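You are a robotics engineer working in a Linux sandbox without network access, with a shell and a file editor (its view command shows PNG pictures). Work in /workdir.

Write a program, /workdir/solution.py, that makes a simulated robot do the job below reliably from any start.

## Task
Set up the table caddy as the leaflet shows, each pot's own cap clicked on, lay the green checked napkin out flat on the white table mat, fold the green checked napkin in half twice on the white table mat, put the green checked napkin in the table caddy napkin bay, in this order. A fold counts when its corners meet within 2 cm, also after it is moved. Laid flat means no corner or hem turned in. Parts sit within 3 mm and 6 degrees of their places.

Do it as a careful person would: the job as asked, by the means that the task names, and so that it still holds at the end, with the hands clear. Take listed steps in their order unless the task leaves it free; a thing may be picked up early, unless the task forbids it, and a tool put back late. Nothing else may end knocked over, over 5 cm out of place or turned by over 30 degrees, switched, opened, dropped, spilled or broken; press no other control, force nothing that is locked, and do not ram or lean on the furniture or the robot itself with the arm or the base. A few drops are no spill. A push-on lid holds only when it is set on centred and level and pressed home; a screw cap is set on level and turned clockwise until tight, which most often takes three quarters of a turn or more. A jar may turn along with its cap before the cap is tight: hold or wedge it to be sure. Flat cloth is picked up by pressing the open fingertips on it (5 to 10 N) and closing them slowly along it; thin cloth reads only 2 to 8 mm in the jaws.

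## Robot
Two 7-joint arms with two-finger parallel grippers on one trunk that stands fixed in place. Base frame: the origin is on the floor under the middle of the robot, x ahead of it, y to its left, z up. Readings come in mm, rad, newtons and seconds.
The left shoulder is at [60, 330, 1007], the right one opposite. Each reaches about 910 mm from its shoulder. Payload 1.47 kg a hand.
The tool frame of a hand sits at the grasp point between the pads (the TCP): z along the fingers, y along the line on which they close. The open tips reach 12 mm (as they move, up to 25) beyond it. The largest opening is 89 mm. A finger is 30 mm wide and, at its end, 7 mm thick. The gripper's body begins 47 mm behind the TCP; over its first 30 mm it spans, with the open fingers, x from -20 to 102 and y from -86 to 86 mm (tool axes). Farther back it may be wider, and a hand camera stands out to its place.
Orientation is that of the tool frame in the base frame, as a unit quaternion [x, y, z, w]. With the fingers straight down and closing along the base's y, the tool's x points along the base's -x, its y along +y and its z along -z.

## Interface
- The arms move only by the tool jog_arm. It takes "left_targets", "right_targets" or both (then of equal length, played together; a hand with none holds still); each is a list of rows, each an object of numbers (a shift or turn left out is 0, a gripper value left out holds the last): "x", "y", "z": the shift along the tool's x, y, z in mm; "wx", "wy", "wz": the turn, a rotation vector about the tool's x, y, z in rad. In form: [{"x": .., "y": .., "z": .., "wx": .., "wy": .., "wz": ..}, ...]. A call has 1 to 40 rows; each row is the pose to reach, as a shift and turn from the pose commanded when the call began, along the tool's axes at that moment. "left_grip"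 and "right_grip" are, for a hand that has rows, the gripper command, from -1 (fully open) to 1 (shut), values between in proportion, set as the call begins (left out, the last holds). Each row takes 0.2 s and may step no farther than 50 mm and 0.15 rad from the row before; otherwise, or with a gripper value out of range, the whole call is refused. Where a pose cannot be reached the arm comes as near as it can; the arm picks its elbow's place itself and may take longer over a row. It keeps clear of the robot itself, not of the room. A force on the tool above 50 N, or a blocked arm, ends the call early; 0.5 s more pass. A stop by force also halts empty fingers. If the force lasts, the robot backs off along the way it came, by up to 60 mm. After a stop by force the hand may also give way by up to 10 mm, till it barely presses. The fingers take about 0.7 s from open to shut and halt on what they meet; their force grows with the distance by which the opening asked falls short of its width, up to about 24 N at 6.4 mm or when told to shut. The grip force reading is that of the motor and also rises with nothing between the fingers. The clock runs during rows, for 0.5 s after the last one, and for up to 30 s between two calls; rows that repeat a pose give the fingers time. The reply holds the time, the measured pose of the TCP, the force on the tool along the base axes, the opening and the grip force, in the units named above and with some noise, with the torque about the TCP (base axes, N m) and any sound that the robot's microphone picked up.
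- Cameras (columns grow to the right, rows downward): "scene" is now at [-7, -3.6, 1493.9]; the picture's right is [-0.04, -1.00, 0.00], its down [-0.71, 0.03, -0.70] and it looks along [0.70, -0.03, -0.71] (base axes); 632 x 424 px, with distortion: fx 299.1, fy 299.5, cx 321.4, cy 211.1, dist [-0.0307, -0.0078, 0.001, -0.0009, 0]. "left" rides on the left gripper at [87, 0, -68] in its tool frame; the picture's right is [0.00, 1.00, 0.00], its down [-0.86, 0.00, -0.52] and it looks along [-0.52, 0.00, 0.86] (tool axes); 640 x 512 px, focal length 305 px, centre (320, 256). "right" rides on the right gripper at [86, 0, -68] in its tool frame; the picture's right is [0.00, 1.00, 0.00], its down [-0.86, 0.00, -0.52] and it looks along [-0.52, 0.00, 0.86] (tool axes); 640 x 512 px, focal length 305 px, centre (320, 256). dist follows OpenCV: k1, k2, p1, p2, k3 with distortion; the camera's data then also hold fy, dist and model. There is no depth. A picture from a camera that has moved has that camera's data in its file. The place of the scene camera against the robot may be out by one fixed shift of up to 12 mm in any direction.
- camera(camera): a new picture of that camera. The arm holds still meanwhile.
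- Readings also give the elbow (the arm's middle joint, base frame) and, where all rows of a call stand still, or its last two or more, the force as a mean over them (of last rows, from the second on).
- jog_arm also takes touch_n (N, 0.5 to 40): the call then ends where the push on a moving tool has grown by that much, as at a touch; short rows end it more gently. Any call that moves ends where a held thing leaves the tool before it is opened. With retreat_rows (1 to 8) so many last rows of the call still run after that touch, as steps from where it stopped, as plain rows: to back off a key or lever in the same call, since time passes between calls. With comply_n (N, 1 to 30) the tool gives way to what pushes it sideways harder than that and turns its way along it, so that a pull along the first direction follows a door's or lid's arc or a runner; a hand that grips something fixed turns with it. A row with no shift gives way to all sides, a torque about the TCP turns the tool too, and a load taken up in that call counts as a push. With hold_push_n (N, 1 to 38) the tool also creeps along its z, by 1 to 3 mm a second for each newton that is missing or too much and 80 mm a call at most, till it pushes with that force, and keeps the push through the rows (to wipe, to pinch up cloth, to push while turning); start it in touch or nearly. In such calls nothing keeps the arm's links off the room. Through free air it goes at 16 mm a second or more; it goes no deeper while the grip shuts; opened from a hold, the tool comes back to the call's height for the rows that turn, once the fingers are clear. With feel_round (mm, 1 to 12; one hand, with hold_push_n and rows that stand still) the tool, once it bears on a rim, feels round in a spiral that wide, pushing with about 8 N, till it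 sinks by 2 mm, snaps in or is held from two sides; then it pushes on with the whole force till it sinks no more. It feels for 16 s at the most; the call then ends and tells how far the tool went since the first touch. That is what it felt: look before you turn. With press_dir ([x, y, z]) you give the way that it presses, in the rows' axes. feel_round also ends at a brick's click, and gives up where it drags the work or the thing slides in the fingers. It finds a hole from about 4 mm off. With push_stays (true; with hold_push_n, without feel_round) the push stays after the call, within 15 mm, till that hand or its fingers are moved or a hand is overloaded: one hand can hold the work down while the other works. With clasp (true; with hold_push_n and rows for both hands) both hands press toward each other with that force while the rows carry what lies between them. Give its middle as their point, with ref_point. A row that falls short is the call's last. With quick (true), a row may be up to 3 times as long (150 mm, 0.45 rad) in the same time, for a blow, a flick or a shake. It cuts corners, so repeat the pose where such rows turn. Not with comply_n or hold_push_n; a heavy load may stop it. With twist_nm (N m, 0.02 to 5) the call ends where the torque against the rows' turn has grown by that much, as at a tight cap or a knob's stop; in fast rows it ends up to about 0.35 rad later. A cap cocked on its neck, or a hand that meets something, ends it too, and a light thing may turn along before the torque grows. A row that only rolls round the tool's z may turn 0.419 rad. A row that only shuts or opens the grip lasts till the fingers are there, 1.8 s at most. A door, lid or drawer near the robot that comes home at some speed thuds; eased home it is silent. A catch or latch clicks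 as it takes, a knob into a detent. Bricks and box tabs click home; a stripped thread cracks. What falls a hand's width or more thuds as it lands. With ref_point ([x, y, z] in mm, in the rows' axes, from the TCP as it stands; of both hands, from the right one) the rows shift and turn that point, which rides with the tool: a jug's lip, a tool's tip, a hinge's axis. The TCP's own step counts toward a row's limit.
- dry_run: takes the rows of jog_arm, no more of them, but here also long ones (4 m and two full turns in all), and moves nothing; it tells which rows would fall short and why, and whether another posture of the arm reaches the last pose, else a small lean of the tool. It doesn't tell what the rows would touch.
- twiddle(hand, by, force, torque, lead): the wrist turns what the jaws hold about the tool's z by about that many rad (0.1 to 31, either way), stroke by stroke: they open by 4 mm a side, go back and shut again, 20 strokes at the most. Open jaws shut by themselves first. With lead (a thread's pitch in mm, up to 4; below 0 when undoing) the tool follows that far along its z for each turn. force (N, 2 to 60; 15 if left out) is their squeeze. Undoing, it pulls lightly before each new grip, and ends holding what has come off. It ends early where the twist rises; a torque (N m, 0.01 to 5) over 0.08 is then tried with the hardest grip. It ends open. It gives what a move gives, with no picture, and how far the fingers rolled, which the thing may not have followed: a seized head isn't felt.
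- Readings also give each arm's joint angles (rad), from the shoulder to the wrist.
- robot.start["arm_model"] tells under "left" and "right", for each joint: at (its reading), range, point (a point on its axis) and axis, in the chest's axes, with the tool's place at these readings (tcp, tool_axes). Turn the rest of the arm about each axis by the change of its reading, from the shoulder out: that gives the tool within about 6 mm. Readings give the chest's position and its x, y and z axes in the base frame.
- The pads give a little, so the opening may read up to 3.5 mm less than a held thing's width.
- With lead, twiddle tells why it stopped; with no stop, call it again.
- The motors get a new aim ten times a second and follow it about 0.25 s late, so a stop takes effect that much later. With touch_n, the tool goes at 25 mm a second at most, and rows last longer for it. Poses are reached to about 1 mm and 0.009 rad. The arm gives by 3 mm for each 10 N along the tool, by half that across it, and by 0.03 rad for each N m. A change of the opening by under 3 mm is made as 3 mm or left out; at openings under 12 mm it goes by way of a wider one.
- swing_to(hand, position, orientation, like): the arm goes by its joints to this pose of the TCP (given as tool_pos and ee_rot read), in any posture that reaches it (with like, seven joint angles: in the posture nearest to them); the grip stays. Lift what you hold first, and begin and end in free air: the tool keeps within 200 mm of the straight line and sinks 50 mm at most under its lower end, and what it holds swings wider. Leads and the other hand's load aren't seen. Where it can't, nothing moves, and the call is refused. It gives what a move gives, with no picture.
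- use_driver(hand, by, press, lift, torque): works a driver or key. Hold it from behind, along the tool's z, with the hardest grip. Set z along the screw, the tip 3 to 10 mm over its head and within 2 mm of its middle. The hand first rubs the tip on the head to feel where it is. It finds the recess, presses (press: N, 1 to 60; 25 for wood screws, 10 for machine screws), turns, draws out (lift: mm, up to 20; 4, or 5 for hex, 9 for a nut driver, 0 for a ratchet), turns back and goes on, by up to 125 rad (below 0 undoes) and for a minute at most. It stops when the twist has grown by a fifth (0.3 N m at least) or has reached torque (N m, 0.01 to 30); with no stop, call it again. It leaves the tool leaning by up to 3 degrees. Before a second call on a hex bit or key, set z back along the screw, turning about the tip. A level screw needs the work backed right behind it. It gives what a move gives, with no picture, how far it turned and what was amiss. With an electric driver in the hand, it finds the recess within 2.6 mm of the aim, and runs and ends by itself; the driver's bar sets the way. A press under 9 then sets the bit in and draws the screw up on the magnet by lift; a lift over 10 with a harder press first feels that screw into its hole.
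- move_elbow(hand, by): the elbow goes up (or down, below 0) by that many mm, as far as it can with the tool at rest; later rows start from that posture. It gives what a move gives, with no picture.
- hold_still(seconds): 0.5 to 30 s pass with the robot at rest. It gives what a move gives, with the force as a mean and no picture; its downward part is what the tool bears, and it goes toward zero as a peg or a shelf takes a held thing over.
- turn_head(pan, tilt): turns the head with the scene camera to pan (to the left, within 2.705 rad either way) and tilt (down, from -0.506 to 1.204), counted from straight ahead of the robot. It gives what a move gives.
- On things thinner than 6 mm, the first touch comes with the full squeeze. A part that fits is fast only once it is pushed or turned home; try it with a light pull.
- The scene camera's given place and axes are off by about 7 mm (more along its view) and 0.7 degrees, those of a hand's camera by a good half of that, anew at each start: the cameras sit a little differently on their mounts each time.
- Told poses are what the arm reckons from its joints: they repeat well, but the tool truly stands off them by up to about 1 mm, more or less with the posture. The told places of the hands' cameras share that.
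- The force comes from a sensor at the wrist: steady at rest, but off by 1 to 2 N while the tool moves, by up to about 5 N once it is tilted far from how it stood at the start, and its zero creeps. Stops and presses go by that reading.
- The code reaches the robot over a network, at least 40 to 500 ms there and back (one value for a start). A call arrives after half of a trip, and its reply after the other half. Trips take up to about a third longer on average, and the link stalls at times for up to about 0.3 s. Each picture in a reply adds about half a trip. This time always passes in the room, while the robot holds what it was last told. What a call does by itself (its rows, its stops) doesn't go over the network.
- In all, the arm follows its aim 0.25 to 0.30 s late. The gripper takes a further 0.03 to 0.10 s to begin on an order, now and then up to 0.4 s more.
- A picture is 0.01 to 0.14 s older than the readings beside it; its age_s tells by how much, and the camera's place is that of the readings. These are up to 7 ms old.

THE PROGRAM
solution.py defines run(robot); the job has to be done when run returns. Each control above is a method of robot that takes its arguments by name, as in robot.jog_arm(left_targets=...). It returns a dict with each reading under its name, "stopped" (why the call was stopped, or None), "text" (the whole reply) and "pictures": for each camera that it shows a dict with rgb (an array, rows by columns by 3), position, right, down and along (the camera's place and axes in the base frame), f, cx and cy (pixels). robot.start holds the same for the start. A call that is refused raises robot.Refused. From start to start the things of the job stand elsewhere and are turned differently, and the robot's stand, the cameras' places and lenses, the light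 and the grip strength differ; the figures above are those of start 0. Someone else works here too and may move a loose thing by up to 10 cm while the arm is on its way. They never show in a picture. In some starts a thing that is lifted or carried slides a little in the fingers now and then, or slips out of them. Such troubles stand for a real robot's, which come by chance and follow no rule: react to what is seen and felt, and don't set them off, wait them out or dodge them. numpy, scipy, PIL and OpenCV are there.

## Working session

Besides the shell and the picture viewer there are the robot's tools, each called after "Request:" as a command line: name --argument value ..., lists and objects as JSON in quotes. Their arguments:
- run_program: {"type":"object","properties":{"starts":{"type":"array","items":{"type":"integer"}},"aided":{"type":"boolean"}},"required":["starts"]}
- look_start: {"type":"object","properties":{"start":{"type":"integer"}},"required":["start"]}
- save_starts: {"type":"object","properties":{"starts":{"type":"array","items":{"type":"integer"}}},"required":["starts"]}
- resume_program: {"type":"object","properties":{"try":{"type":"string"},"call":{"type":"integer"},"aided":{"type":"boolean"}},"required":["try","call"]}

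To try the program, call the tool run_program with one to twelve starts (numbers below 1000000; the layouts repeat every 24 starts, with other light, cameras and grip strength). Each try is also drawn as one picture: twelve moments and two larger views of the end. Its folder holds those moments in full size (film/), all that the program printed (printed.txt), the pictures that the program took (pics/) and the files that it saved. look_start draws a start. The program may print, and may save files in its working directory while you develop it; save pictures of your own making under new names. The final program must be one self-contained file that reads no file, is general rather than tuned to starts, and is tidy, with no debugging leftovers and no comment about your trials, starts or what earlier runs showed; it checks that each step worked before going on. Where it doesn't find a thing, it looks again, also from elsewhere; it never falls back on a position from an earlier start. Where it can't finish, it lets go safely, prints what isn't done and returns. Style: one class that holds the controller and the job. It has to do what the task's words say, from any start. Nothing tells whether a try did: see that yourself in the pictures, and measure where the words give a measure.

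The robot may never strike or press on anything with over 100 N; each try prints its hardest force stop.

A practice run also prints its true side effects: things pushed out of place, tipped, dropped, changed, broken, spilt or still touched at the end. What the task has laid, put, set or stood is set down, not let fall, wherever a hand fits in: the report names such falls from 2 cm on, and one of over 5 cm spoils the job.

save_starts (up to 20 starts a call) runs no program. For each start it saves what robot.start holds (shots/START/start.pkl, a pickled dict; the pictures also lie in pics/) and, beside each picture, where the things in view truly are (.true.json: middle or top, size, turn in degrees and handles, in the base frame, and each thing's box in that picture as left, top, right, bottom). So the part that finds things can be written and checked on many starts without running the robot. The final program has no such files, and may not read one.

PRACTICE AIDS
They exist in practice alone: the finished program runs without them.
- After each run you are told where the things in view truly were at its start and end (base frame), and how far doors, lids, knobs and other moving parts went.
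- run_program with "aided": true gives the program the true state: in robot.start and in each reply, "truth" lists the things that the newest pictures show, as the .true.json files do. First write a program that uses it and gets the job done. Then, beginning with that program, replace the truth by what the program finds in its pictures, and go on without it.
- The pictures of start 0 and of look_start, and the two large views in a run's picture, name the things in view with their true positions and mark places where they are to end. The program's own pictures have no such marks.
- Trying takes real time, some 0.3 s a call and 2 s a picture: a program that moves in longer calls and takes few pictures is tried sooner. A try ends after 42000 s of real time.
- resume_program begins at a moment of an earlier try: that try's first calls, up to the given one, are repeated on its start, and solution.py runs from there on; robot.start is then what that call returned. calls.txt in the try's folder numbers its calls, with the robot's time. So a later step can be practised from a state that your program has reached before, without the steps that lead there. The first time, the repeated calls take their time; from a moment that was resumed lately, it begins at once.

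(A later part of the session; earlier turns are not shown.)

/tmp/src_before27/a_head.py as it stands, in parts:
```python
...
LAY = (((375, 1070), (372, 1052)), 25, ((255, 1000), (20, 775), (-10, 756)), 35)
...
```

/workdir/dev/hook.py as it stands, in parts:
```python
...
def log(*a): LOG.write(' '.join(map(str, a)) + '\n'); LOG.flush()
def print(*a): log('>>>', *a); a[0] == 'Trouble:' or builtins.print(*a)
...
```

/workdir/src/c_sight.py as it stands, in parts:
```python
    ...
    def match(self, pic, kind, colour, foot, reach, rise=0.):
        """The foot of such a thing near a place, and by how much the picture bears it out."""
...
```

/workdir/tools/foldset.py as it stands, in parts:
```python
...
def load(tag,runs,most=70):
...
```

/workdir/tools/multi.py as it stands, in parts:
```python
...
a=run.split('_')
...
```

```bash
cd /workdir; for s in 151; do echo == $s; grep -v '^   look' runs/040_start$s/log.txt | head -90 | cut -c1-200; done
```

```text
== 151
   VAR 7 grasp 0
#1 t=4 swing<park l[680,390,900,0,0,0] w=88.8 Fz=-0.1 e=347
#2 t=7 swing<set_up_caddy r[651,-316,937,-70,10,-29] w=88.8 Fz=0.0 e=-274
#3 t=9 move<survey r[651,-315,937,-70,10,-29] w=88.8 Fz=0.2 e=-274
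#5 t=13 move<survey r[675,-459,923,0,22,0] w=88.8 Fz=-0.1 e=-356
#7 t=16 move<survey r[690,-316,941,90,0,22] w=88.8 Fz=0.2 e=-382
#9 t=23 move<survey r[652,-405,937,-70,11,-29] w=88.8 Fz=-0.2 e=-297
#11 t=26 move<survey r[674,-550,923,0,22,0] w=88.8 Fz=-0.4 e=-385
#13 t=31 move<survey r[690,-406,943,90,0,22] w=88.8 Fz=0.0 e=-415
#15 t=37 move<survey r[660,-185,937,-70,10,-29] w=88.8 Fz=-0.3 e=-226
#17 t=41 move<survey r[686,-329,923,0,23,0] w=88.8 Fz=-0.3 e=-329
#19 t=44 move<survey r[700,-185,942,90,0,22] w=88.8 Fz=0.1 e=-348
#21 t=51 move<survey r[601,-26,938,-70,11,-29] w=88.8 Fz=-0.3 e=-161
#23 t=54 move<survey r[624,-170,922,0,22,0] w=88.8 Fz=-0.2 e=-296
#25 t=58 move<survey r[639,-25,942,90,0,22] w=88.8 Fz=-0.3 e=-284
   caddy (array([ 610. , -261.8]), 17.95322752582598) {'rcap': array([ 681.6, -426.9])}
   mount [ 1.5  5.2  8.8  2.8 -2.   5.4]
   caddy (array([ 608.2, -249.9]), 19.296952676489454) {'rcap': array([ 676.7, -422.5])}
#27 t=69 move<survey r[652,-316,938,-70,10,-29] w=88.8 Fz=-0.5 e=-259
#29 t=72 move<survey r[676,-459,923,0,22,0] w=88.8 Fz=-0.3 e=-348
#31 t=76 move<survey r[691,-317,942,90,0,22] w=88.8 Fz=-0.4 e=-371
   caddy (array([ 606.1, -250.4]), 19.142978985703465) {'wpot': array([ 603.7, -423.3]), 'wcap': array([ 679.4, -488.2]), 'rpot': array([ 674. , -417.4]), 'rcap': array([ 749.8, -482. ]), 'gpot': arra
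#33 t=84 move<examine r[603,-423,860,100,0,0] w=88.8 Fz=-0.2 e=-361
#35 t=88 move<examine r[604,-423,860,-10,0,0] w=88.8 Fz=-0.4 e=-336
#37 t=92 move<examine r[603,-424,861,-120,0,0] w=88.8 Fz=0.0 e=-311
#39 t=105 move<come_down_on r[604,-420,828,0,0,0] w=51.9 Fz=-0.1 e=-340
#40 t=110 shift<come_down_on r[602,-421,773,0,0,0] w=51.9 Fz=0.2 e=-342
#41 t=111 shift<grip r[603,-421,774,0,0,0] w=36.0 Fz=2.2 e=-337
#42 t=116 move<carry r[596,-221,807,109,0,0] w=36.0 Fz=-1.0 e=-317
   confirm well white [ 584.4 -188.   762. ] -> [ 585.7 -186.6  762. ] 0.63
#44 t=119 move<seat_part r[586,-190,790,109,0,0] w=36.0 Fz=-0.6 e=-308
#45 t=121 shift<seat_part r[587,-190,772,109,0,0] w=36.0 Fz=-0.2 e=-307
#46 t=122 shift<grip r[587,-190,772,109,0,0] w=51.6 Fz=-0.1 e=-307
#47 t=124 shift<rise r[586,-190,850,109,0,0] w=51.6 Fz=-0.2 e=-311
   confirm sunk pot white [ 585.6 -186.5  746. ] -> [ 586.3 -188.6  746. ] 0.34
#49 t=125 shift<rise r[586,-190,880,109,0,0] w=51.6 Fz=-0.3 e=-311
#50 t=131 move<survey r[652,-315,938,-70,11,-29] w=88.8 Fz=-0.2 e=-275
#52 t=134 move<survey r[674,-459,921,0,22,0] w=88.8 Fz=-0.7 e=-357
#54 t=138 move<survey r[691,-317,944,90,0,22] w=88.8 Fz=-0.2 e=-384
   caddy (array([ 606. , -251.1]), 19.425001195338368) {'wcap': array([ 679.4, -488.2]), 'rpot': array([ 674. , -417.4]), 'rcap': array([ 749.6, -482. ]), 'gpot': array([ 744.2, -412.2]), 'gcap': arra
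#56 t=144 move<examine r[745,-484,859,97,7,-1] w=88.8 Fz=-0.5 e=-398
#58 t=148 move<examine r[746,-483,860,-13,7,-2] w=88.8 Fz=-0.8 e=-364
#60 t=152 move<examine r[746,-485,860,-123,7,-2] w=88.8 Fz=-0.2 e=-332
#62 t=161 move<survey r[651,-405,938,-70,11,-29] w=88.8 Fz=-0.4 e=-259
#64 t=164 move<survey r[675,-550,922,0,22,0] w=88.8 Fz=-0.4 e=-365
#66 t=168 move<survey r[690,-405,942,90,0,22] w=88.8 Fz=-0.4 e=-396
   caddy (array([ 606. , -251.1]), 19.425001195338368) {'wcap': array([ 678.6, -487.8]), 'rpot': array([ 673.1, -416.6]), 'rcap': array([ 748.6, -481.7]), 'gpot': array([ 743.3, -411.1]), 'gcap': arra
#68 t=175 move<examine r[746,-480,860,98,7,-2] w=88.8 Fz=-0.6 e=-373
#70 t=179 move<examine r[746,-480,860,-13,7,-1] w=88.8 Fz=-0.3 e=-345
#72 t=183 move<examine r[746,-479,860,-122,7,-2] w=88.8 Fz=-0.5 e=-316
#74 t=192 move<survey r[661,-185,937,-70,10,-29] w=88.8 Fz=-0.9 e=-158
#76 t=196 move<survey r[686,-330,923,0,22,0] w=88.8 Fz=-1.0 e=-292
#78 t=199 move<survey r[699,-186,942,90,0,22] w=88.8 Fz=-0.6 e=-304
   caddy (array([ 607.1, -250.7]), 19.48055953538413) {'wcap': array([ 680. , -487.4]), 'rpot': array([ 675. , -409.9]), 'rcap': array([ 750.2, -481.6]), 'gpot': array([ 743.8, -408.2]), 'gcap': array
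#80 t=209 move<survey r[601,-25,936,-70,11,-29] w=88.8 Fz=-0.4 e=-123
#82 t=212 move<survey r[626,-169,923,0,22,0] w=88.8 Fz=-0.8 e=-271
#84 t=215 move<survey r[641,-26,941,90,0,22] w=88.8 Fz=-0.3 e=-248
   caddy (array([ 608.8, -251.6]), 19.774827366148216) {'rcap': array([ 677. , -431.2])}
>>> Trouble: the red pot was not found
#86 t=221 shift<let_go l[680,390,900,0,0,0] w=57.9 Fz=-0.1 e=347 r[640,-26,941,90,0,22] w=57.6 Fz=-0.4 e=-248
#87 t=222 swing<park l[680,390,900,0,0,0] w=57.9 Fz=-0.2 e=347
#88 t=227 move<survey r[650,-314,938,-70,11,-29] w=88.8 Fz=-0.4 e=-188
#90 t=230 move<survey r[676,-460,923,0,22,0] w=88.8 Fz=-0.5 e=-320
#92 t=234 move<survey r[690,-316,942,90,0,22] w=88.8 Fz=-0.7 e=-341
   caddy (array([ 605.9, -250.6]), 19.3889383277818) {'wcap': array([ 679.4, -487.6]), 'rpot': array([ 673.8, -416.9]), 'rcap': array([ 749.6, -481.6]), 'gpot': array([ 744.1, -411.5]), 'gcap': array(
#94 t=241 move<examine r[747,-482,861,97,7,-1] w=88.8 Fz=0.0 e=-354
#96 t=245 move<examine r[745,-482,859,-13,7,-2] w=88.8 Fz=-0.4 e=-322
#98 t=249 move<examine r[746,-482,859,-122,7,-2] w=88.8 Fz=-0.3 e=-301
#100 t=260 move<survey r[651,-405,938,-70,11,-29] w=88.8 Fz=-0.6 e=-175
#102 t=264 move<survey r[675,-550,923,0,22,0] w=88.8 Fz=-0.8 e=-337
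#104 t=267 move<survey r[690,-405,942,90,0,22] w=88.8 Fz=-0.9 e=-374
   caddy (array([ 605.9, -250.6]), 19.3889383277818) {'wcap': array([ 678.9, -487.6]), 'rpot': array([ 673.3, -416.3]), 'rcap': array([ 748.9, -481.5]), 'gpot': array([ 743.4, -411. ]), 'gcap': array(
#106 t=275 move<examine r[746,-482,860,98,7,-1] w=88.8 Fz=-0.9 e=-348
#108 t=279 move<examine r[746,-483,860,-13,6,-2] w=88.8 Fz=-0.2 e=-322
#110 t=283 move<examine r[746,-482,860,-123,7,-2] w=88.8 Fz=-0.4 e=-298
#112 t=294 move<survey r[659,-185,936,-70,11,-29] w=88.8 Fz=-0.3 e=-123
#114 t=297 move<survey r[685,-330,923,0,22,0] w=88.8 Fz=-0.8 e=-265
#116 t=301 move<survey r[700,-185,943,90,0,22] w=88.8 Fz=-0.2 e=-285
   caddy (array([ 607.1, -250.4]), 19.553133606529087) {'wcap': array([ 679.8, -487.3]), 'rpot': array([ 676.1, -413.9]), 'rcap': array([ 750.2, -481.6]), 'gpot': array([ 743.6, -408.2]), 'gcap': arra
#118 t=311 move<survey r[600,-26,937,-70,11,-29] w=88.8 Fz=-0.1 e=-101
#120 t=314 move<survey r[624,-169,921,0,22,0] w=88.8 Fz=-0.3 e=-252
#122 t=318 move<survey r[640,-26,943,90,0,22] w=88.8 Fz=0.0 e=-235
   caddy (array([ 608.8, -251.4]), 19.9047849202926) {'rcap': array([ 675.4, -404.2])}
>>> Trouble: the red pot was not found
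>>> Trouble: CADDY GIVEN UP
#124 t=326 shift<let_go l[680,390,900,0,0,0] w=57.9 Fz=-0.2 e=347 r[640,-26,943,90,0,22] w=57.6 Fz=-0.5 e=-235
#125 t=326 swing<park l[680,390,900,0,0,0] w=57.9 Fz=-0.1 e=347
#126 t=329 swing<park r[600,-331,960,0,-4,0] w=57.6 Fz=0.1 e=-329
#127 t=332 move<look_down r[642,62,1007,45,22,22] w=88.8 Fz=-0.5 e=-267
#129 t=334 move<look_down r[681,111,1007,45,22,22] w=88.8 Fz=-0.2 e=-232
```

```bash
cd /workdir; for s in 148; do echo == $s; cat runs/040_start$s/log.txt | head -75 | cut -c1-200; grep '>>>' runs/040_start$s/log.txt | head -20; done
```

```text
== 148
   VAR 4 grasp 0
#1 t=4 swing<park l[680,390,900,0,0,0] w=88.8 Fz=0.1 e=349
#2 t=6 swing<set_up_caddy r[652,-315,936,-70,11,-29] w=88.8 Fz=-0.6 e=-273
#3 t=6 move<survey r[650,-315,937,-70,10,-29] w=88.8 Fz=-0.7 e=-274
   look p01_survey after #4
#5 t=9 move<survey r[675,-458,923,0,23,0] w=88.8 Fz=-0.5 e=-355
   look p02_survey after #6
#7 t=12 move<survey r[690,-317,942,90,0,22] w=88.8 Fz=0.6 e=-382
   look p03_survey after #8
   caddy (array([ 612.3, -224.3]), 7.5091784090585065) {'wpot': array([ 604.1, -401. ]), 'wcap': array([ 655.1, -488.1]), 'rpot': array([ 672.8, -418.3]), 'rcap': array([ 724.4, -505.4]), 'gpot': arra
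   mount [ 0.8  1.3 -2.  -2.9  1.3 -1.8]
   caddy (array([ 613.8, -225.1]), 7.18284383798381) {'wpot': array([ 604. , -400.5]), 'wcap': array([ 654.9, -487.8]), 'rpot': array([ 673.1, -418.9]), 'rcap': array([ 724.9, -504.9]), 'gpot': array(
#9 t=22 move<pick_part r[605,-401,848,-14,0,0] w=58.0 Fz=-0.1 e=-340
   look p04_pick_part after #10
   confirm pot white [ 604.  -400.5  748. ] -> [ 608.4 -400.7  753.4] 0.37
#11 t=23 move<pick_part r[608,-401,824,-14,0,0] w=58.0 Fz=-0.3 e=-340
#12 t=25 shift<pick_part r[609,-401,781,-14,0,0] w=58.0 Fz=0.0 e=-341
#13 t=27 shift<grip r[609,-401,781,-14,0,0] w=36.0 Fz=0.0 e=-341
#14 t=32 move<carry r[610,-192,810,97,0,0] w=36.0 Fz=-0.8 e=-318
   look p05_seat_part after #15
   confirm well white [ 605.5 -159.6  762. ] -> [ 606.3 -160.9  762. ] 0.54
#16 t=33 move<seat_part r[605,-160,795,97,0,0] w=36.0 Fz=2.0 e=-308
#17 t=34 shift<seat_part r[605,-161,795,97,0,0] w=36.0 Fz=0.8 e=-308
#18 t=41 shift<seat_part r[602,-158,779,98,0,1] w=36.0 Fz=0.5 e=-308 ! the right tool went since the first touch: [-3.5, 1.7, -15.3] ! stopped in row 2 (right hand): it sank and bears again, or is hel
#19 t=42 move<carry r[610,-194,809,98,0,1] w=36.0 Fz=-0.8 e=-321
   look p06_seat_part after #20
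   confirm well white [ 606.3 -161.   762. ] -> [ 602.4 -161.4  762. ] 0.5
#21 t=44 move<seat_part r[602,-160,794,98,0,1] w=36.0 Fz=-1.0 e=-310
#22 t=45 shift<seat_part r[602,-160,794,98,0,1] w=36.0 Fz=0.2 e=-310
#23 t=49 shift<seat_part r[601,-160,779,97,0,1] w=36.0 Fz=0.2 e=-310 ! the right tool went since the first touch: [0.0, -0.7, -14.4] ! stopped in row 2 (right hand): it sank and bears again, or is hel
#24 t=50 move<carry r[606,-194,810,97,0,1] w=36.0 Fz=-0.5 e=-321
   look p07_seat_part after #25
   confirm well white [ 602.4 -161.3  762. ] -> [ 601.8 -163.6  762. ] 0.49
#26 t=52 move<seat_part r[601,-162,793,97,0,1] w=36.0 Fz=1.5 e=-311
#27 t=53 shift<seat_part r[601,-162,793,97,0,1] w=36.0 Fz=0.5 e=-311
#28 t=57 shift<seat_part r[601,-161,780,97,0,1] w=36.0 Fz=0.2 e=-311 ! the right tool went since the first touch: [0.2, 0.4, -13.4] ! stopped in row 2 (right hand): it sank and bears again, or is held
#29 t=58 move<carry r[606,-196,808,97,0,1] w=36.0 Fz=-0.4 e=-323
   look p08_seat_part after #30
   confirm well white [ 602.  -163.9  762. ] -> [ 602.  -166.4  762. ] 0.51
#31 t=60 move<seat_part r[601,-164,793,97,0,1] w=36.0 Fz=6.9 e=-312
#32 t=61 shift<seat_part r[601,-164,793,97,0,1] w=36.0 Fz=0.8 e=-313
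#33 t=67 shift<seat_part r[597,-163,780,98,-1,1] w=36.0 Fz=-0.2 e=-312 ! the right tool went since the first touch: [-3.5, 1.3, -12.7] ! stopped in row 2 (right hand): it sank and bears again, or is h
>>> Trouble: the white pot did not go into its place
#34 t=68 shift<rise r[596,-163,859,98,-1,1] w=36.0 Fz=-1.6 e=-314
#35 t=72 move<let_go r[611,-400,801,-14,0,0] w=36.0 Fz=0.2 e=-348
#36 t=74 shift<let_go r[611,-401,782,-14,0,0] w=36.0 Fz=-0.3 e=-349
#37 t=75 shift<let_go l[680,390,900,0,0,0] w=58.0 Fz=0.3 e=349 r[610,-401,782,-14,0,0] w=57.5 Fz=0.0 e=-349
#38 t=76 shift<rise l[680,390,900,0,0,0] w=58.0 Fz=0.4 e=349 r[610,-401,881,-14,0,0] w=58.0 Fz=0.2 e=-345
#39 t=77 swing<park l[680,390,900,0,0,0] w=58.0 Fz=0.3 e=349
#40 t=79 move<survey r[652,-315,937,-70,11,-29] w=88.8 Fz=-0.8 e=-281
   look p09_survey after #41
#42 t=82 move<survey r[674,-460,922,0,22,0] w=88.8 Fz=0.2 e=-361
   look p10_survey after #43
#44 t=85 move<survey r[690,-316,942,90,0,22] w=88.8 Fz=0.3 e=-388
   look p11_survey after #45
   caddy (array([ 607.1, -233.5]), 9.41555804995393) {'wpot': array([ 598.6, -398. ]), 'wcap': array([ 655.1, -487.4]), 'rpot': array([ 673.1, -418.5]), 'rcap': array([ 724.9, -504.5]), 'gpot': array(
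#46 t=93 move<examine r[600,-398,861,103,0,0] w=88.8 Fz=0.1 e=-370
   look p12_examine after #47
#48 t=98 move<examine r[598,-398,859,-7,0,0] w=88.8 Fz=0.0 e=-348
   look p13_examine after #49
#50 t=101 move<examine r[599,-398,860,-117,0,0] w=88.8 Fz=-0.1 e=-328
   look p14_examine after #51
#52 t=113 move<come_down_on r[601,-397,829,0,0,0] w=52.0 Fz=0.4 e=-352
#53 t=117 shift<come_down_on r[600,-397,774,0,0,0] w=51.5 Fz=0.0 e=-355
#54 t=119 shift<grip r[600,-397,774,0,0,0] w=35.5 Fz=0.2 e=-355
#55 t=124 move<carry r[602,-202,807,99,0,0] w=35.5 Fz=-0.7 e=-330
   look p15_seat_part after #56
   confirm well white [ 596.3 -168.4  762. ] -> [ 597.6 -169.7  762. ] 0.5
#57 t=125 move<seat_part r[596,-173,787,99,0,0] w=35.5 Fz=5.4 e=-321
#58 t=128 shift<seat_part r[597,-172,772,99,0,0] w=35.5 Fz=0.0 e=-320
#59 t=145 shift<seat_part r[597,-172,772,99,1,0] w=35.5 Fz=7.2 e=-320 ! the right tool went since the first touch: [-0.6, 0.6, -0.5]
#60 t=146 move<carry r[599,-206,798,100,0,0] w=35.5 Fz=-0.8 e=-332
   look p16_seat_part after #61
   confirm well white [ 597.5 -169.7  762. ] -> [ 594.4 -171.6  762. ] 0.45
#62 t=147 move<seat_part r[594,-174,786,100,0,0] w=35.5 Fz=-0.8 e=-322
>>> Trouble: the white pot did not go into its place
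>>> Trouble: the white pot did not go into its place
>>> Trouble: the white pot did not go into its place
>>> Trouble: the white pot did not go into its place
>>> Trouble: the white pot did not go into its place
>>> Trouble: the white pot did not go into its place
>>> Trouble: the fallen pot left no room for the fingers
>>> Trouble: CADDY GIVEN UP
>>> Trouble: the napkin is not in the fingers
>>> Trouble: the napkin did not spread
>>> Trouble: a move was stopped: stopped in row 17 (left hand): the held thing left the tool; the commanded pose is now the measured one
```

```bash
cd /workdir; cat tools/multi.py; cat tools/offline.py; python3 - <<'E'
import pickle,glob,numpy as np
from PIL import Image
ims=[]
for s,ks in ((151,(1,2,3)),(148,(1,4,5))):
    row=[pickle.load(open(glob.glob(f'runs/040_start{s}/p{k:02d}_*.pkl')[0],'rb'))['pic']['rgb'] for k in ks]
    ims.append(np.hstack(row))
Image.fromarray(np.vstack(ims)).save('view/a.png')
E
```

```text
import sys,glob,pickle,cv2,numpy as np,re
sys.path.insert(0,'/workdir/tools')
from geo import *
# multi.py run cols scale mode idx...   (mode: raw | ortho) rows=idx, cols=starts
run=sys.argv[1]; cols=int(sys.argv[2]); sc=float(sys.argv[3]); mode=sys.argv[4]
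a=run.split('_')
ds=sorted(glob.glob(f'/workdir/runs/{int(a[0]):03d}_*'),key=lambda d:int(re.findall(r'\d+',d)[-1]))
if len(a)>1: ds=[d for d in ds if d.split('start')[-1] in a[1:]]
ims=[]
for key in sys.argv[5:]:
  for d in ds:
    fs=sorted(glob.glob(d+'/p[0-9]*.pkl'),key=lambda f:int(re.findall(r'/p(\d+)',f)[-1]))
    if key.lstrip('-').isdigit(): sel=[fs[int(key)-(int(key)>0)]] if abs(int(key))<=len(fs) else []
    elif key.endswith('^'): sel=[f for f in fs if key[:-1] in f.split('/')[-1]][:1]
    elif key.endswith('$'): sel=[f for f in fs if key[:-1] in f.split('/')[-1]][-1:]
    else: sel=[f for f in fs if key in f.split('/')[-1]]
    for f in sel:
        D=pickle.load(open(f,'rb'))
        if mode!='raw':
            box=(490,950,-130,450) if mode=='ortho' else tuple(map(int,mode.split(',')))
            c=ortho(D['pic'],*box,743,sc)[:,:,::-1].copy()
            for t in D.get('truth') or []:
                for i,q in enumerate(t.get('own_corners',[])):
                    uv=(int((box[3]-q[1])*sc),int((box[1]-q[0])*sc)); cv2.circle(c,uv,3,(0,0,255),-1); cv2.putText(c,str(i),uv,0,0.5,(0,0,255),1)
        else:
            im=D['pic']['rgb'][:,:,::-1]
            c=np.zeros((512,640,3),np.uint8); c[:im.shape[0],:im.shape[1]]=im
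            c=cv2.resize(c,None,fx=sc,fy=sc,interpolation=cv2.INTER_CUBIC if sc>1 else cv2.INTER_AREA)
        cv2.putText(c,d.split('start')[-1]+' '+f.split('/')[-1][:-4],(4,16),0,0.55,(0,255,255),1); ims.append(c)
while len(ims)%cols: ims.append(ims[0]*0)
cv2.imwrite('/workdir/view/a.png',np.vstack([np.hstack(ims[i:i+cols]) for i in range(0,len(ims),cols)]))
"""job = offline.job(); pic = offline.pic(job, pkl)"""
import sys, os, glob, pickle, numpy as np, types
from scipy.spatial.transform import Rotation
np.set_printoptions(precision=1, suppress=True, linewidth=200, legacy='1.25')
G = {}; exec(''.join(open(f).read() for f in sorted(glob.glob('/workdir/src/*.py'))), G)
def job():
    j = G['CaddyJob'](types.SimpleNamespace(start={})); j.edge = 505.; j.mat = np.array([735, 79.]); j.caddy = (np.array([600., -230]), 0.); return j
def pic(j, f):
    D = pickle.load(open(f, 'rb')); j.state = dict(D['read']); j.mount = np.array(D.get('mount', np.zeros(6)))
    j.call = lambda *a, **k: {'pictures': {'right': D['pic']}}
    for b in D.get('truth') or []:
        if b['name'] == 'table caddy napkin bay': j.caddy = (np.array(b['top'][:2]) - 134 * G['toward'](b['yaw'] + 90), b['yaw'] + 90)
    t = [t for t in D.get('truth') or [] if 'own_corners' in t]
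    return j.look(), (t[0] if t else None)
```

View /workdir/view/a.png

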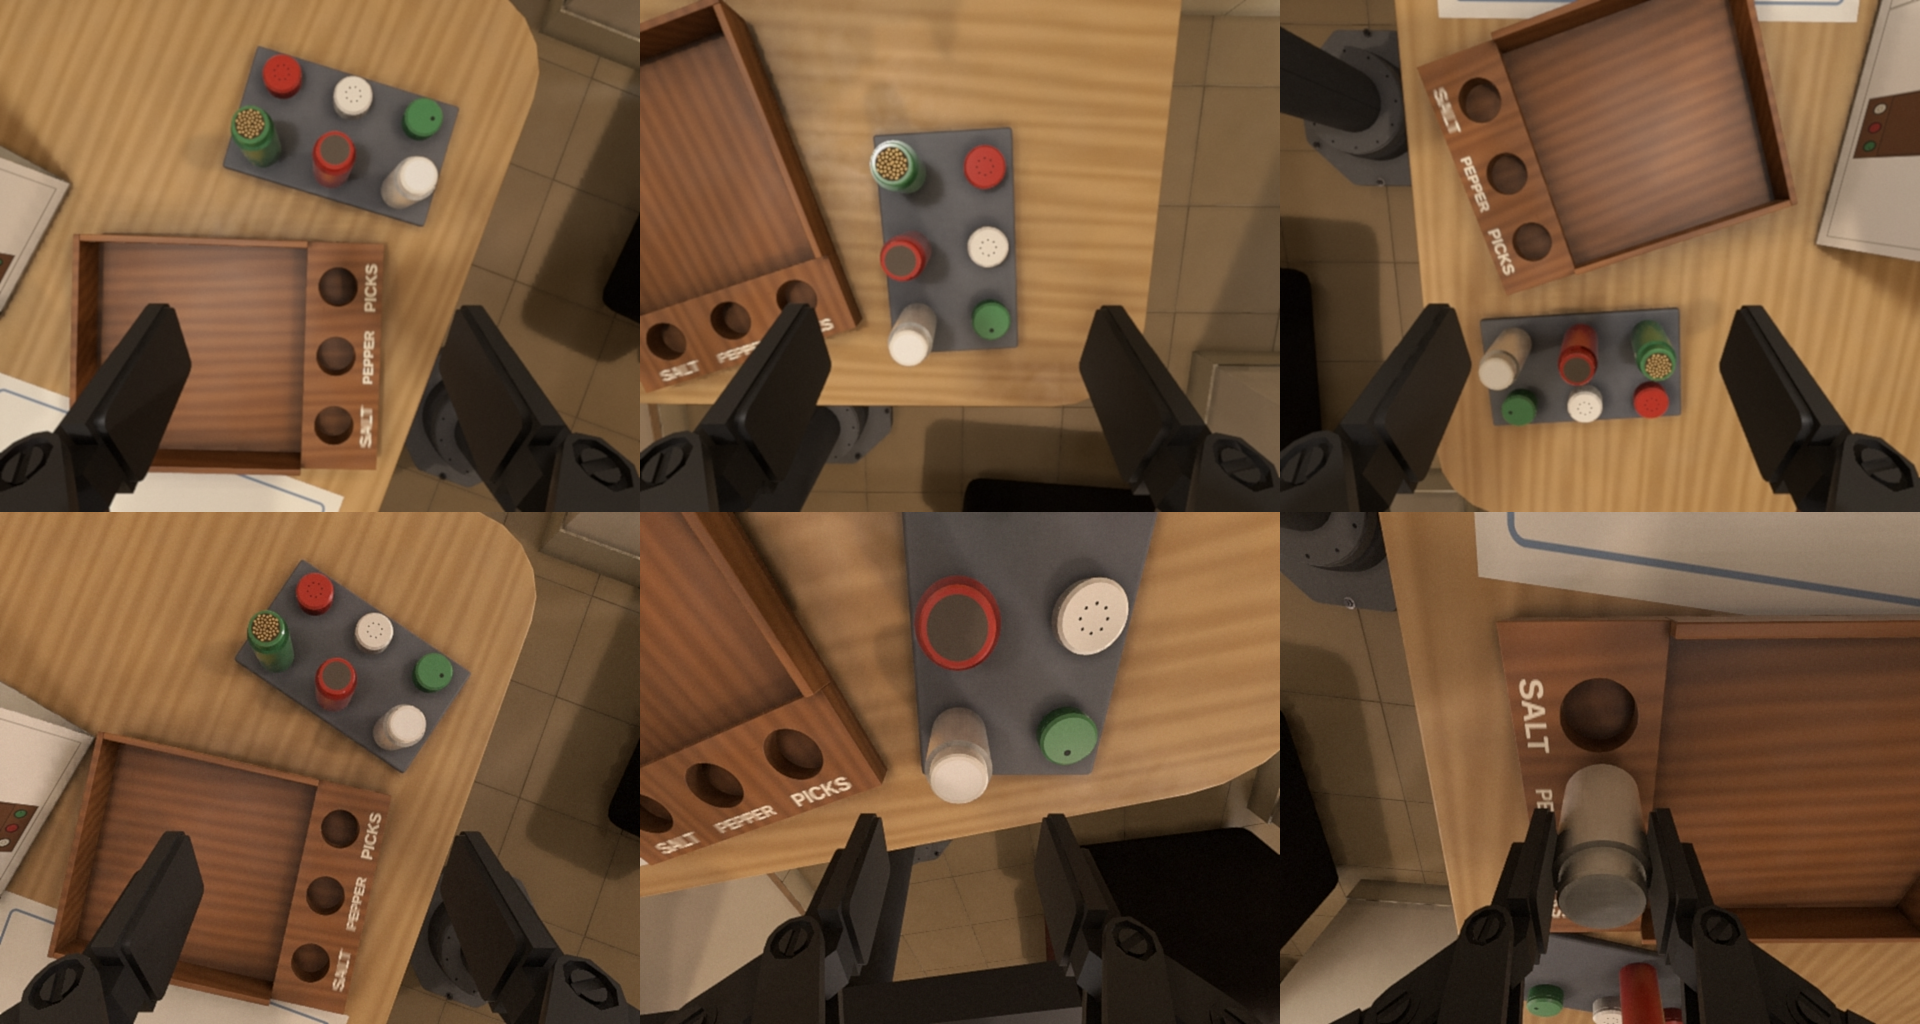

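```bash
cd /workdir; python3 tools/story.py 40; cat > tools/lays.py <<'E'
import sys,glob,re,ast,numpy as np
np.set_printoptions(precision=1,suppress=True,linewidth=200)
rows=[]
for d in sorted(glob.glob(f'/workdir/runs/{int(sys.argv[1]):03d}_*')):
    L=open(d+'/log.txt').read().split('\n'); s=int(d.split('start')[-1]); g=int(L[0].split()[-1]); cur=None; out=[]
    for l in L:
        m=re.match(r'\s+LAY (\[.*?\]) (\[.*?\]) (\S+)',l)
        if m: cur=(ast.literal_eval(m[1].replace('np.int64','')),np.array(ast.literal_eval(m[2])),float(m[3]))
        m=re.match(r'\s+napkin (lay|released) (\[\[.*\]\])',l)
        if m and cur:
            K=np.array(ast.literal_eval(m[2]))[:,:2]-cur[1]; a=np.radians(cur[2]); K=K@np.array([[np.cos(a),-np.sin(a)],[np.sin(a),np.cos(a)]])
            D=np.linalg.norm(K[:,None]-K[None],axis=2).max(); out.append(round(D))
            if m[1]=='lay': rows.append((s,g,len(out)-1,*cur[0],D,*(K-K.mean(0)).T.ravel(),*K.mean(0)))
    print(s,g,out)
R=np.array(rows); np.save('/tmp/lays.npy',R)
for ex in ((),(143,),(143,142,149)):
    r=R[~np.isin(R[:,0],ex)]; ss=np.unique(r[:,0])
    A=np.c_[r[:,3:8],r[:,2]/8,(r[:,0][:,None]==ss)]
    B,*_=np.linalg.lstsq(A,r[:,8:],rcond=None); res=(r[:,8:]-A@B).std(0)
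    print('excl',ex,'cols: D x0..x3 y0..y3 mx my'); 
    for n,b in zip(('drift','roll','yaw','tilt','speed','order'),B): print(n.ljust(6),b)
    print('mean  ',B[6:].mean(0)); print('res   ',res, 'se',res[1]/np.sqrt(len(r)))
print('per start intercepts'); 
for s in np.unique(R[:,0]): r=R[R[:,0]==s]; print(int(s),int(r[0,1]),r[:,8:].mean(0),'| first',r[0,9:17])
E
python3 tools/lays.py 40
```

```text
141 [the red pot is not standing in its well #32 rise] k395 s305 laid34=86 flat35=327 fold136=6 fold239=13
142 k418 s310 laid27=86 flat28=327 fold129=7 fold232=8
143 k404 s308 laid26=85 flat27=329 fold128=11 fold231=13
144 k381 [EMPTY #114 pinch] k338 k270 k270 k312 k333 k339 k329 k314 k311 [NOOPEN #215] k315 k331 k350 s295 laid39=81 flat40=317 fold141=22
145 k395 s302 laid26=85 flat27=331 fold128=5 fold231=12
146 k400 s308 laid26=84 flat27=329 fold128=7 fold231=12
147 [SLIP #90 carry] k391 s308 laid34=86 flat35=328 fold136=8 fold239=22
148 [the white pot did not go into its place #33 seat_part] [the white pot did not go into its place #74 seat_part] [the white pot did not go into its place #115 seat_part] [the white pot did not go into its place #156 seat_part] [the white pot did not go into its place #197 seat_part] [the white pot did not go into its place #253 seat_part] [the fallen pot left no room for the fing #282 grip] [CADDY GIVEN UP #282 grip] k407 [EMPTY #318 stretch] k381 s272 laid71=36 [the napkin did not spread #350 look_down] k197 k301 k298 k338 k277 [SLIP #421 trail] k276 k284 k322 k334 k321 k224 k316 k307
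149 [EMPTY #50 grip] k392 s308 laid32=87 flat33=329 fold134=10 fold237=10
150 k417 s311 laid26=85 flat27=328 fold128=7 fold231=10
151 [LOST #84] [LOST #122] [CADDY GIVEN UP #122 survey] k394 s306 laid61=86 flat62=326 fold163=7 fold266=25
152 [EMPTY #83 grip] k364 [EMPTY #133 stretch] k396 s302 laid33=85 flat34=331 fold135=4 fold238=9
141 -14 [10, 9, 18, 15, 16, 14, 14, 13, 17, 17]
142 0 [14, 11, 10, 14, 16, 71, 53, 79, 28, 28]
143 14 [15, 23, 14, 23, 51, 29, 46, 48, 46, 47]
144 -14 []
145 0 [9, 4, 13, 6, 21, 9, 8, 6, 7, 7]
146 14 [16, 13, 23, 20, 11, 15, 15, 14, 15, 14]
147 -14 [24, 30, 16, 26, 30, 30, 17, 19, 22, 22]
148 0 []
149 14 [17, 25, 25, 24, 11, 29, 27, 17, 24, 24]
150 -14 [13, 17, 11, 13, 12, 15, 18, 13, 16, 17]
151 0 [16, 9, 14, 16, 14, 10, 20, 17, 19, 19]
152 14 [11, 11, 7, 15, 10, 14, 11, 16, 13, 13]
excl () cols: D x0..x3 y0..y3 mx my
drift  [ 1.4  2.3  0.1 -1.  -1.4 -0.2  0.1  0.2 -0.   3.   0.9]
roll   [-3.4 -2.8 -1.3  2.   2.1  0.2  0.1 -0.2 -0.1 -1.   1.1]
yaw    [-1.   3.4  0.1 -1.6 -1.8  0.8  0.6 -0.7 -0.7 -0.3 -0.4]
tilt   [ 0.7  1.1 -0.7 -0.2 -0.2  1.  -0.2 -0.1 -0.6  0.5  2. ]
speed  [-1.6 -0.9 -0.   0.4  0.5 -0.3  0.   0.2  0.1 -0.7 -0.1]
order  [ 9.3  7.1  1.1 -3.8 -4.4 -0.3 -0.4  0.3  0.4  6.2  1.2]
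mean   [ 14.5  -3.3   0.2  -0.1   3.2  -4.5   2.1   1.7   0.7 -82.5  75.9]
res    [8.5 8.7 5.8 4.2 4.6 2.5 1.8 1.1 1.1 5.8 1.6] se 0.9207346859898426
excl (143,) cols: D x0..x3 y0..y3 mx my
drift  [ 1.3  2.3 -0.  -1.  -1.3  0.1 -0.   0.1 -0.2  2.7  0.9]
roll   [-2.6 -2.5 -0.2  1.4  1.3 -0.   0.  -0.   0.   0.   0.9]
yaw    [-1.2  2.5  0.3 -1.2 -1.5  0.6  0.6 -0.6 -0.6 -0.7 -0.5]
tilt   [ 0.9  1.2 -0.1 -0.5 -0.6  0.7 -0.1 -0.  -0.6  1.2  2. ]
speed  [-1.7 -1.   0.6  0.2  0.2  0.1 -0.2  0.   0.  -0.3 -0.1]
order  [ 7.2  6.7 -3.4 -1.8 -1.5  0.6 -0.2 -0.2 -0.2  2.1  1.6]
mean   [ 14.1  -3.6   1.9  -0.9   2.6  -4.6   2.4   1.4   0.8 -82.2  74.9]
res    [8.4 8.5 3.7 3.6 3.6 1.2 1.4 0.8 0.8 4.1 1.6] se 0.9468374585708043
excl (143, 142, 149) cols: D x0..x3 y0..y3 mx my
drift  [-0.   0.8  0.3 -0.4 -0.7  0.3 -0.1  0.  -0.2  2.1  1. ]
roll   [-0.4 -0.1 -0.1  0.2  0.1 -0.1  0.2 -0.  -0.1  1.4  1. ]
yaw    [-1.   2.3  0.1 -1.  -1.4  0.6  0.5 -0.6 -0.6 -1.  -0.8]
tilt   [ 0.   0.   0.1 -0.  -0.1  0.8 -0.1 -0.1 -0.6  0.5  1.8]
speed  [-0.1  0.5 -0.1 -0.2 -0.2  0.1 -0.2  0.1  0.  -0.   0.1]
order  [ 1.2  0.8 -0.8 -0.2  0.2  0.6 -0.1 -0.3 -0.2  0.9  1.6]
mean   [ 14.3  -3.1   1.2  -1.1   3.   -4.1   2.7   0.8   0.6 -84.2  74.4]
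res    [3.4 2.6 2.1 1.3 1.2 0.9 1.5 0.8 0.7 1.6 1.2] se 0.3267587385200427
per start intercepts
141 -14 [ 14.2  -1.2  -2.1  -5.3   8.6  -3.8   2.4   1.1   0.3 -81.   82.8] | first [ 1.3 -3.2 -4.1  6.  -3.4  2.3  1.2 -0. ]
142 0 [ 32.9  16.   -6.2  -5.2  -4.7  -6.8   3.9   3.3  -0.4 -75.3  74.7] | first [-4.8  1.9  0.9  2.  -7.4  4.8  2.8 -0.2]
143 14 [ 32.8   4.3   6.5  -4.   -6.8  -7.3  -1.    6.1   2.2 -63.   83.8] | first [-2.8 -8.8  5.4  6.2 -3.9 -0.8  4.9 -0.1]
145 0 [  9.2  -3.1  -1.3   1.3   3.1  -1.8  -1.1   2.    0.9 -82.8  70.2] | first [-3.9 -1.   1.   3.9 -3.   1.5  1.1  0.5]
146 14 [ 15.9  -1.7   2.4  -4.6   3.9   4.6   6.   -7.8  -2.8 -87.9  58.8] | first [-2.4  3.3 -4.7  3.8  3.9  6.8 -7.5 -3.2]
147 -14 [ 23.7  -9.9   5.8   3.2   1.  -10.3   4.8   3.7   1.7 -76.6  78.6] | first [-11.3   7.4   2.8   1.1  -9.1   5.4   2.5   1.2]
149 14 [ 22.1   1.1   1.6  -2.2  -0.5  -5.4  -2.    4.6   2.8 -69.2  80.2] | first [-7.9 -1.   3.9  5.  -6.8 -1.8  5.3  3.3]
150 -14 [ 14.2  -4.1  -1.3   1.1   4.3  -8.    1.9   3.1   3.  -93.3  80.9] | first [-3.  -1.4  0.7  3.7 -8.4  2.5  3.2  2.8]
151 0 [ 15.1   4.5   6.2  -6.9  -3.9  -2.1   5.3  -1.9  -1.3 -88.7  72. ] | first [ 5.9  5.7 -7.7 -3.9 -0.5  4.9 -3.1 -1.3]
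152 14 [ 12.1  -3.8  -3.8   2.6   5.   -5.4  -0.9   4.    2.2 -76.1  83.3] | first [-2.6 -4.   1.9  4.7 -5.4 -1.2  4.   2.6]
```

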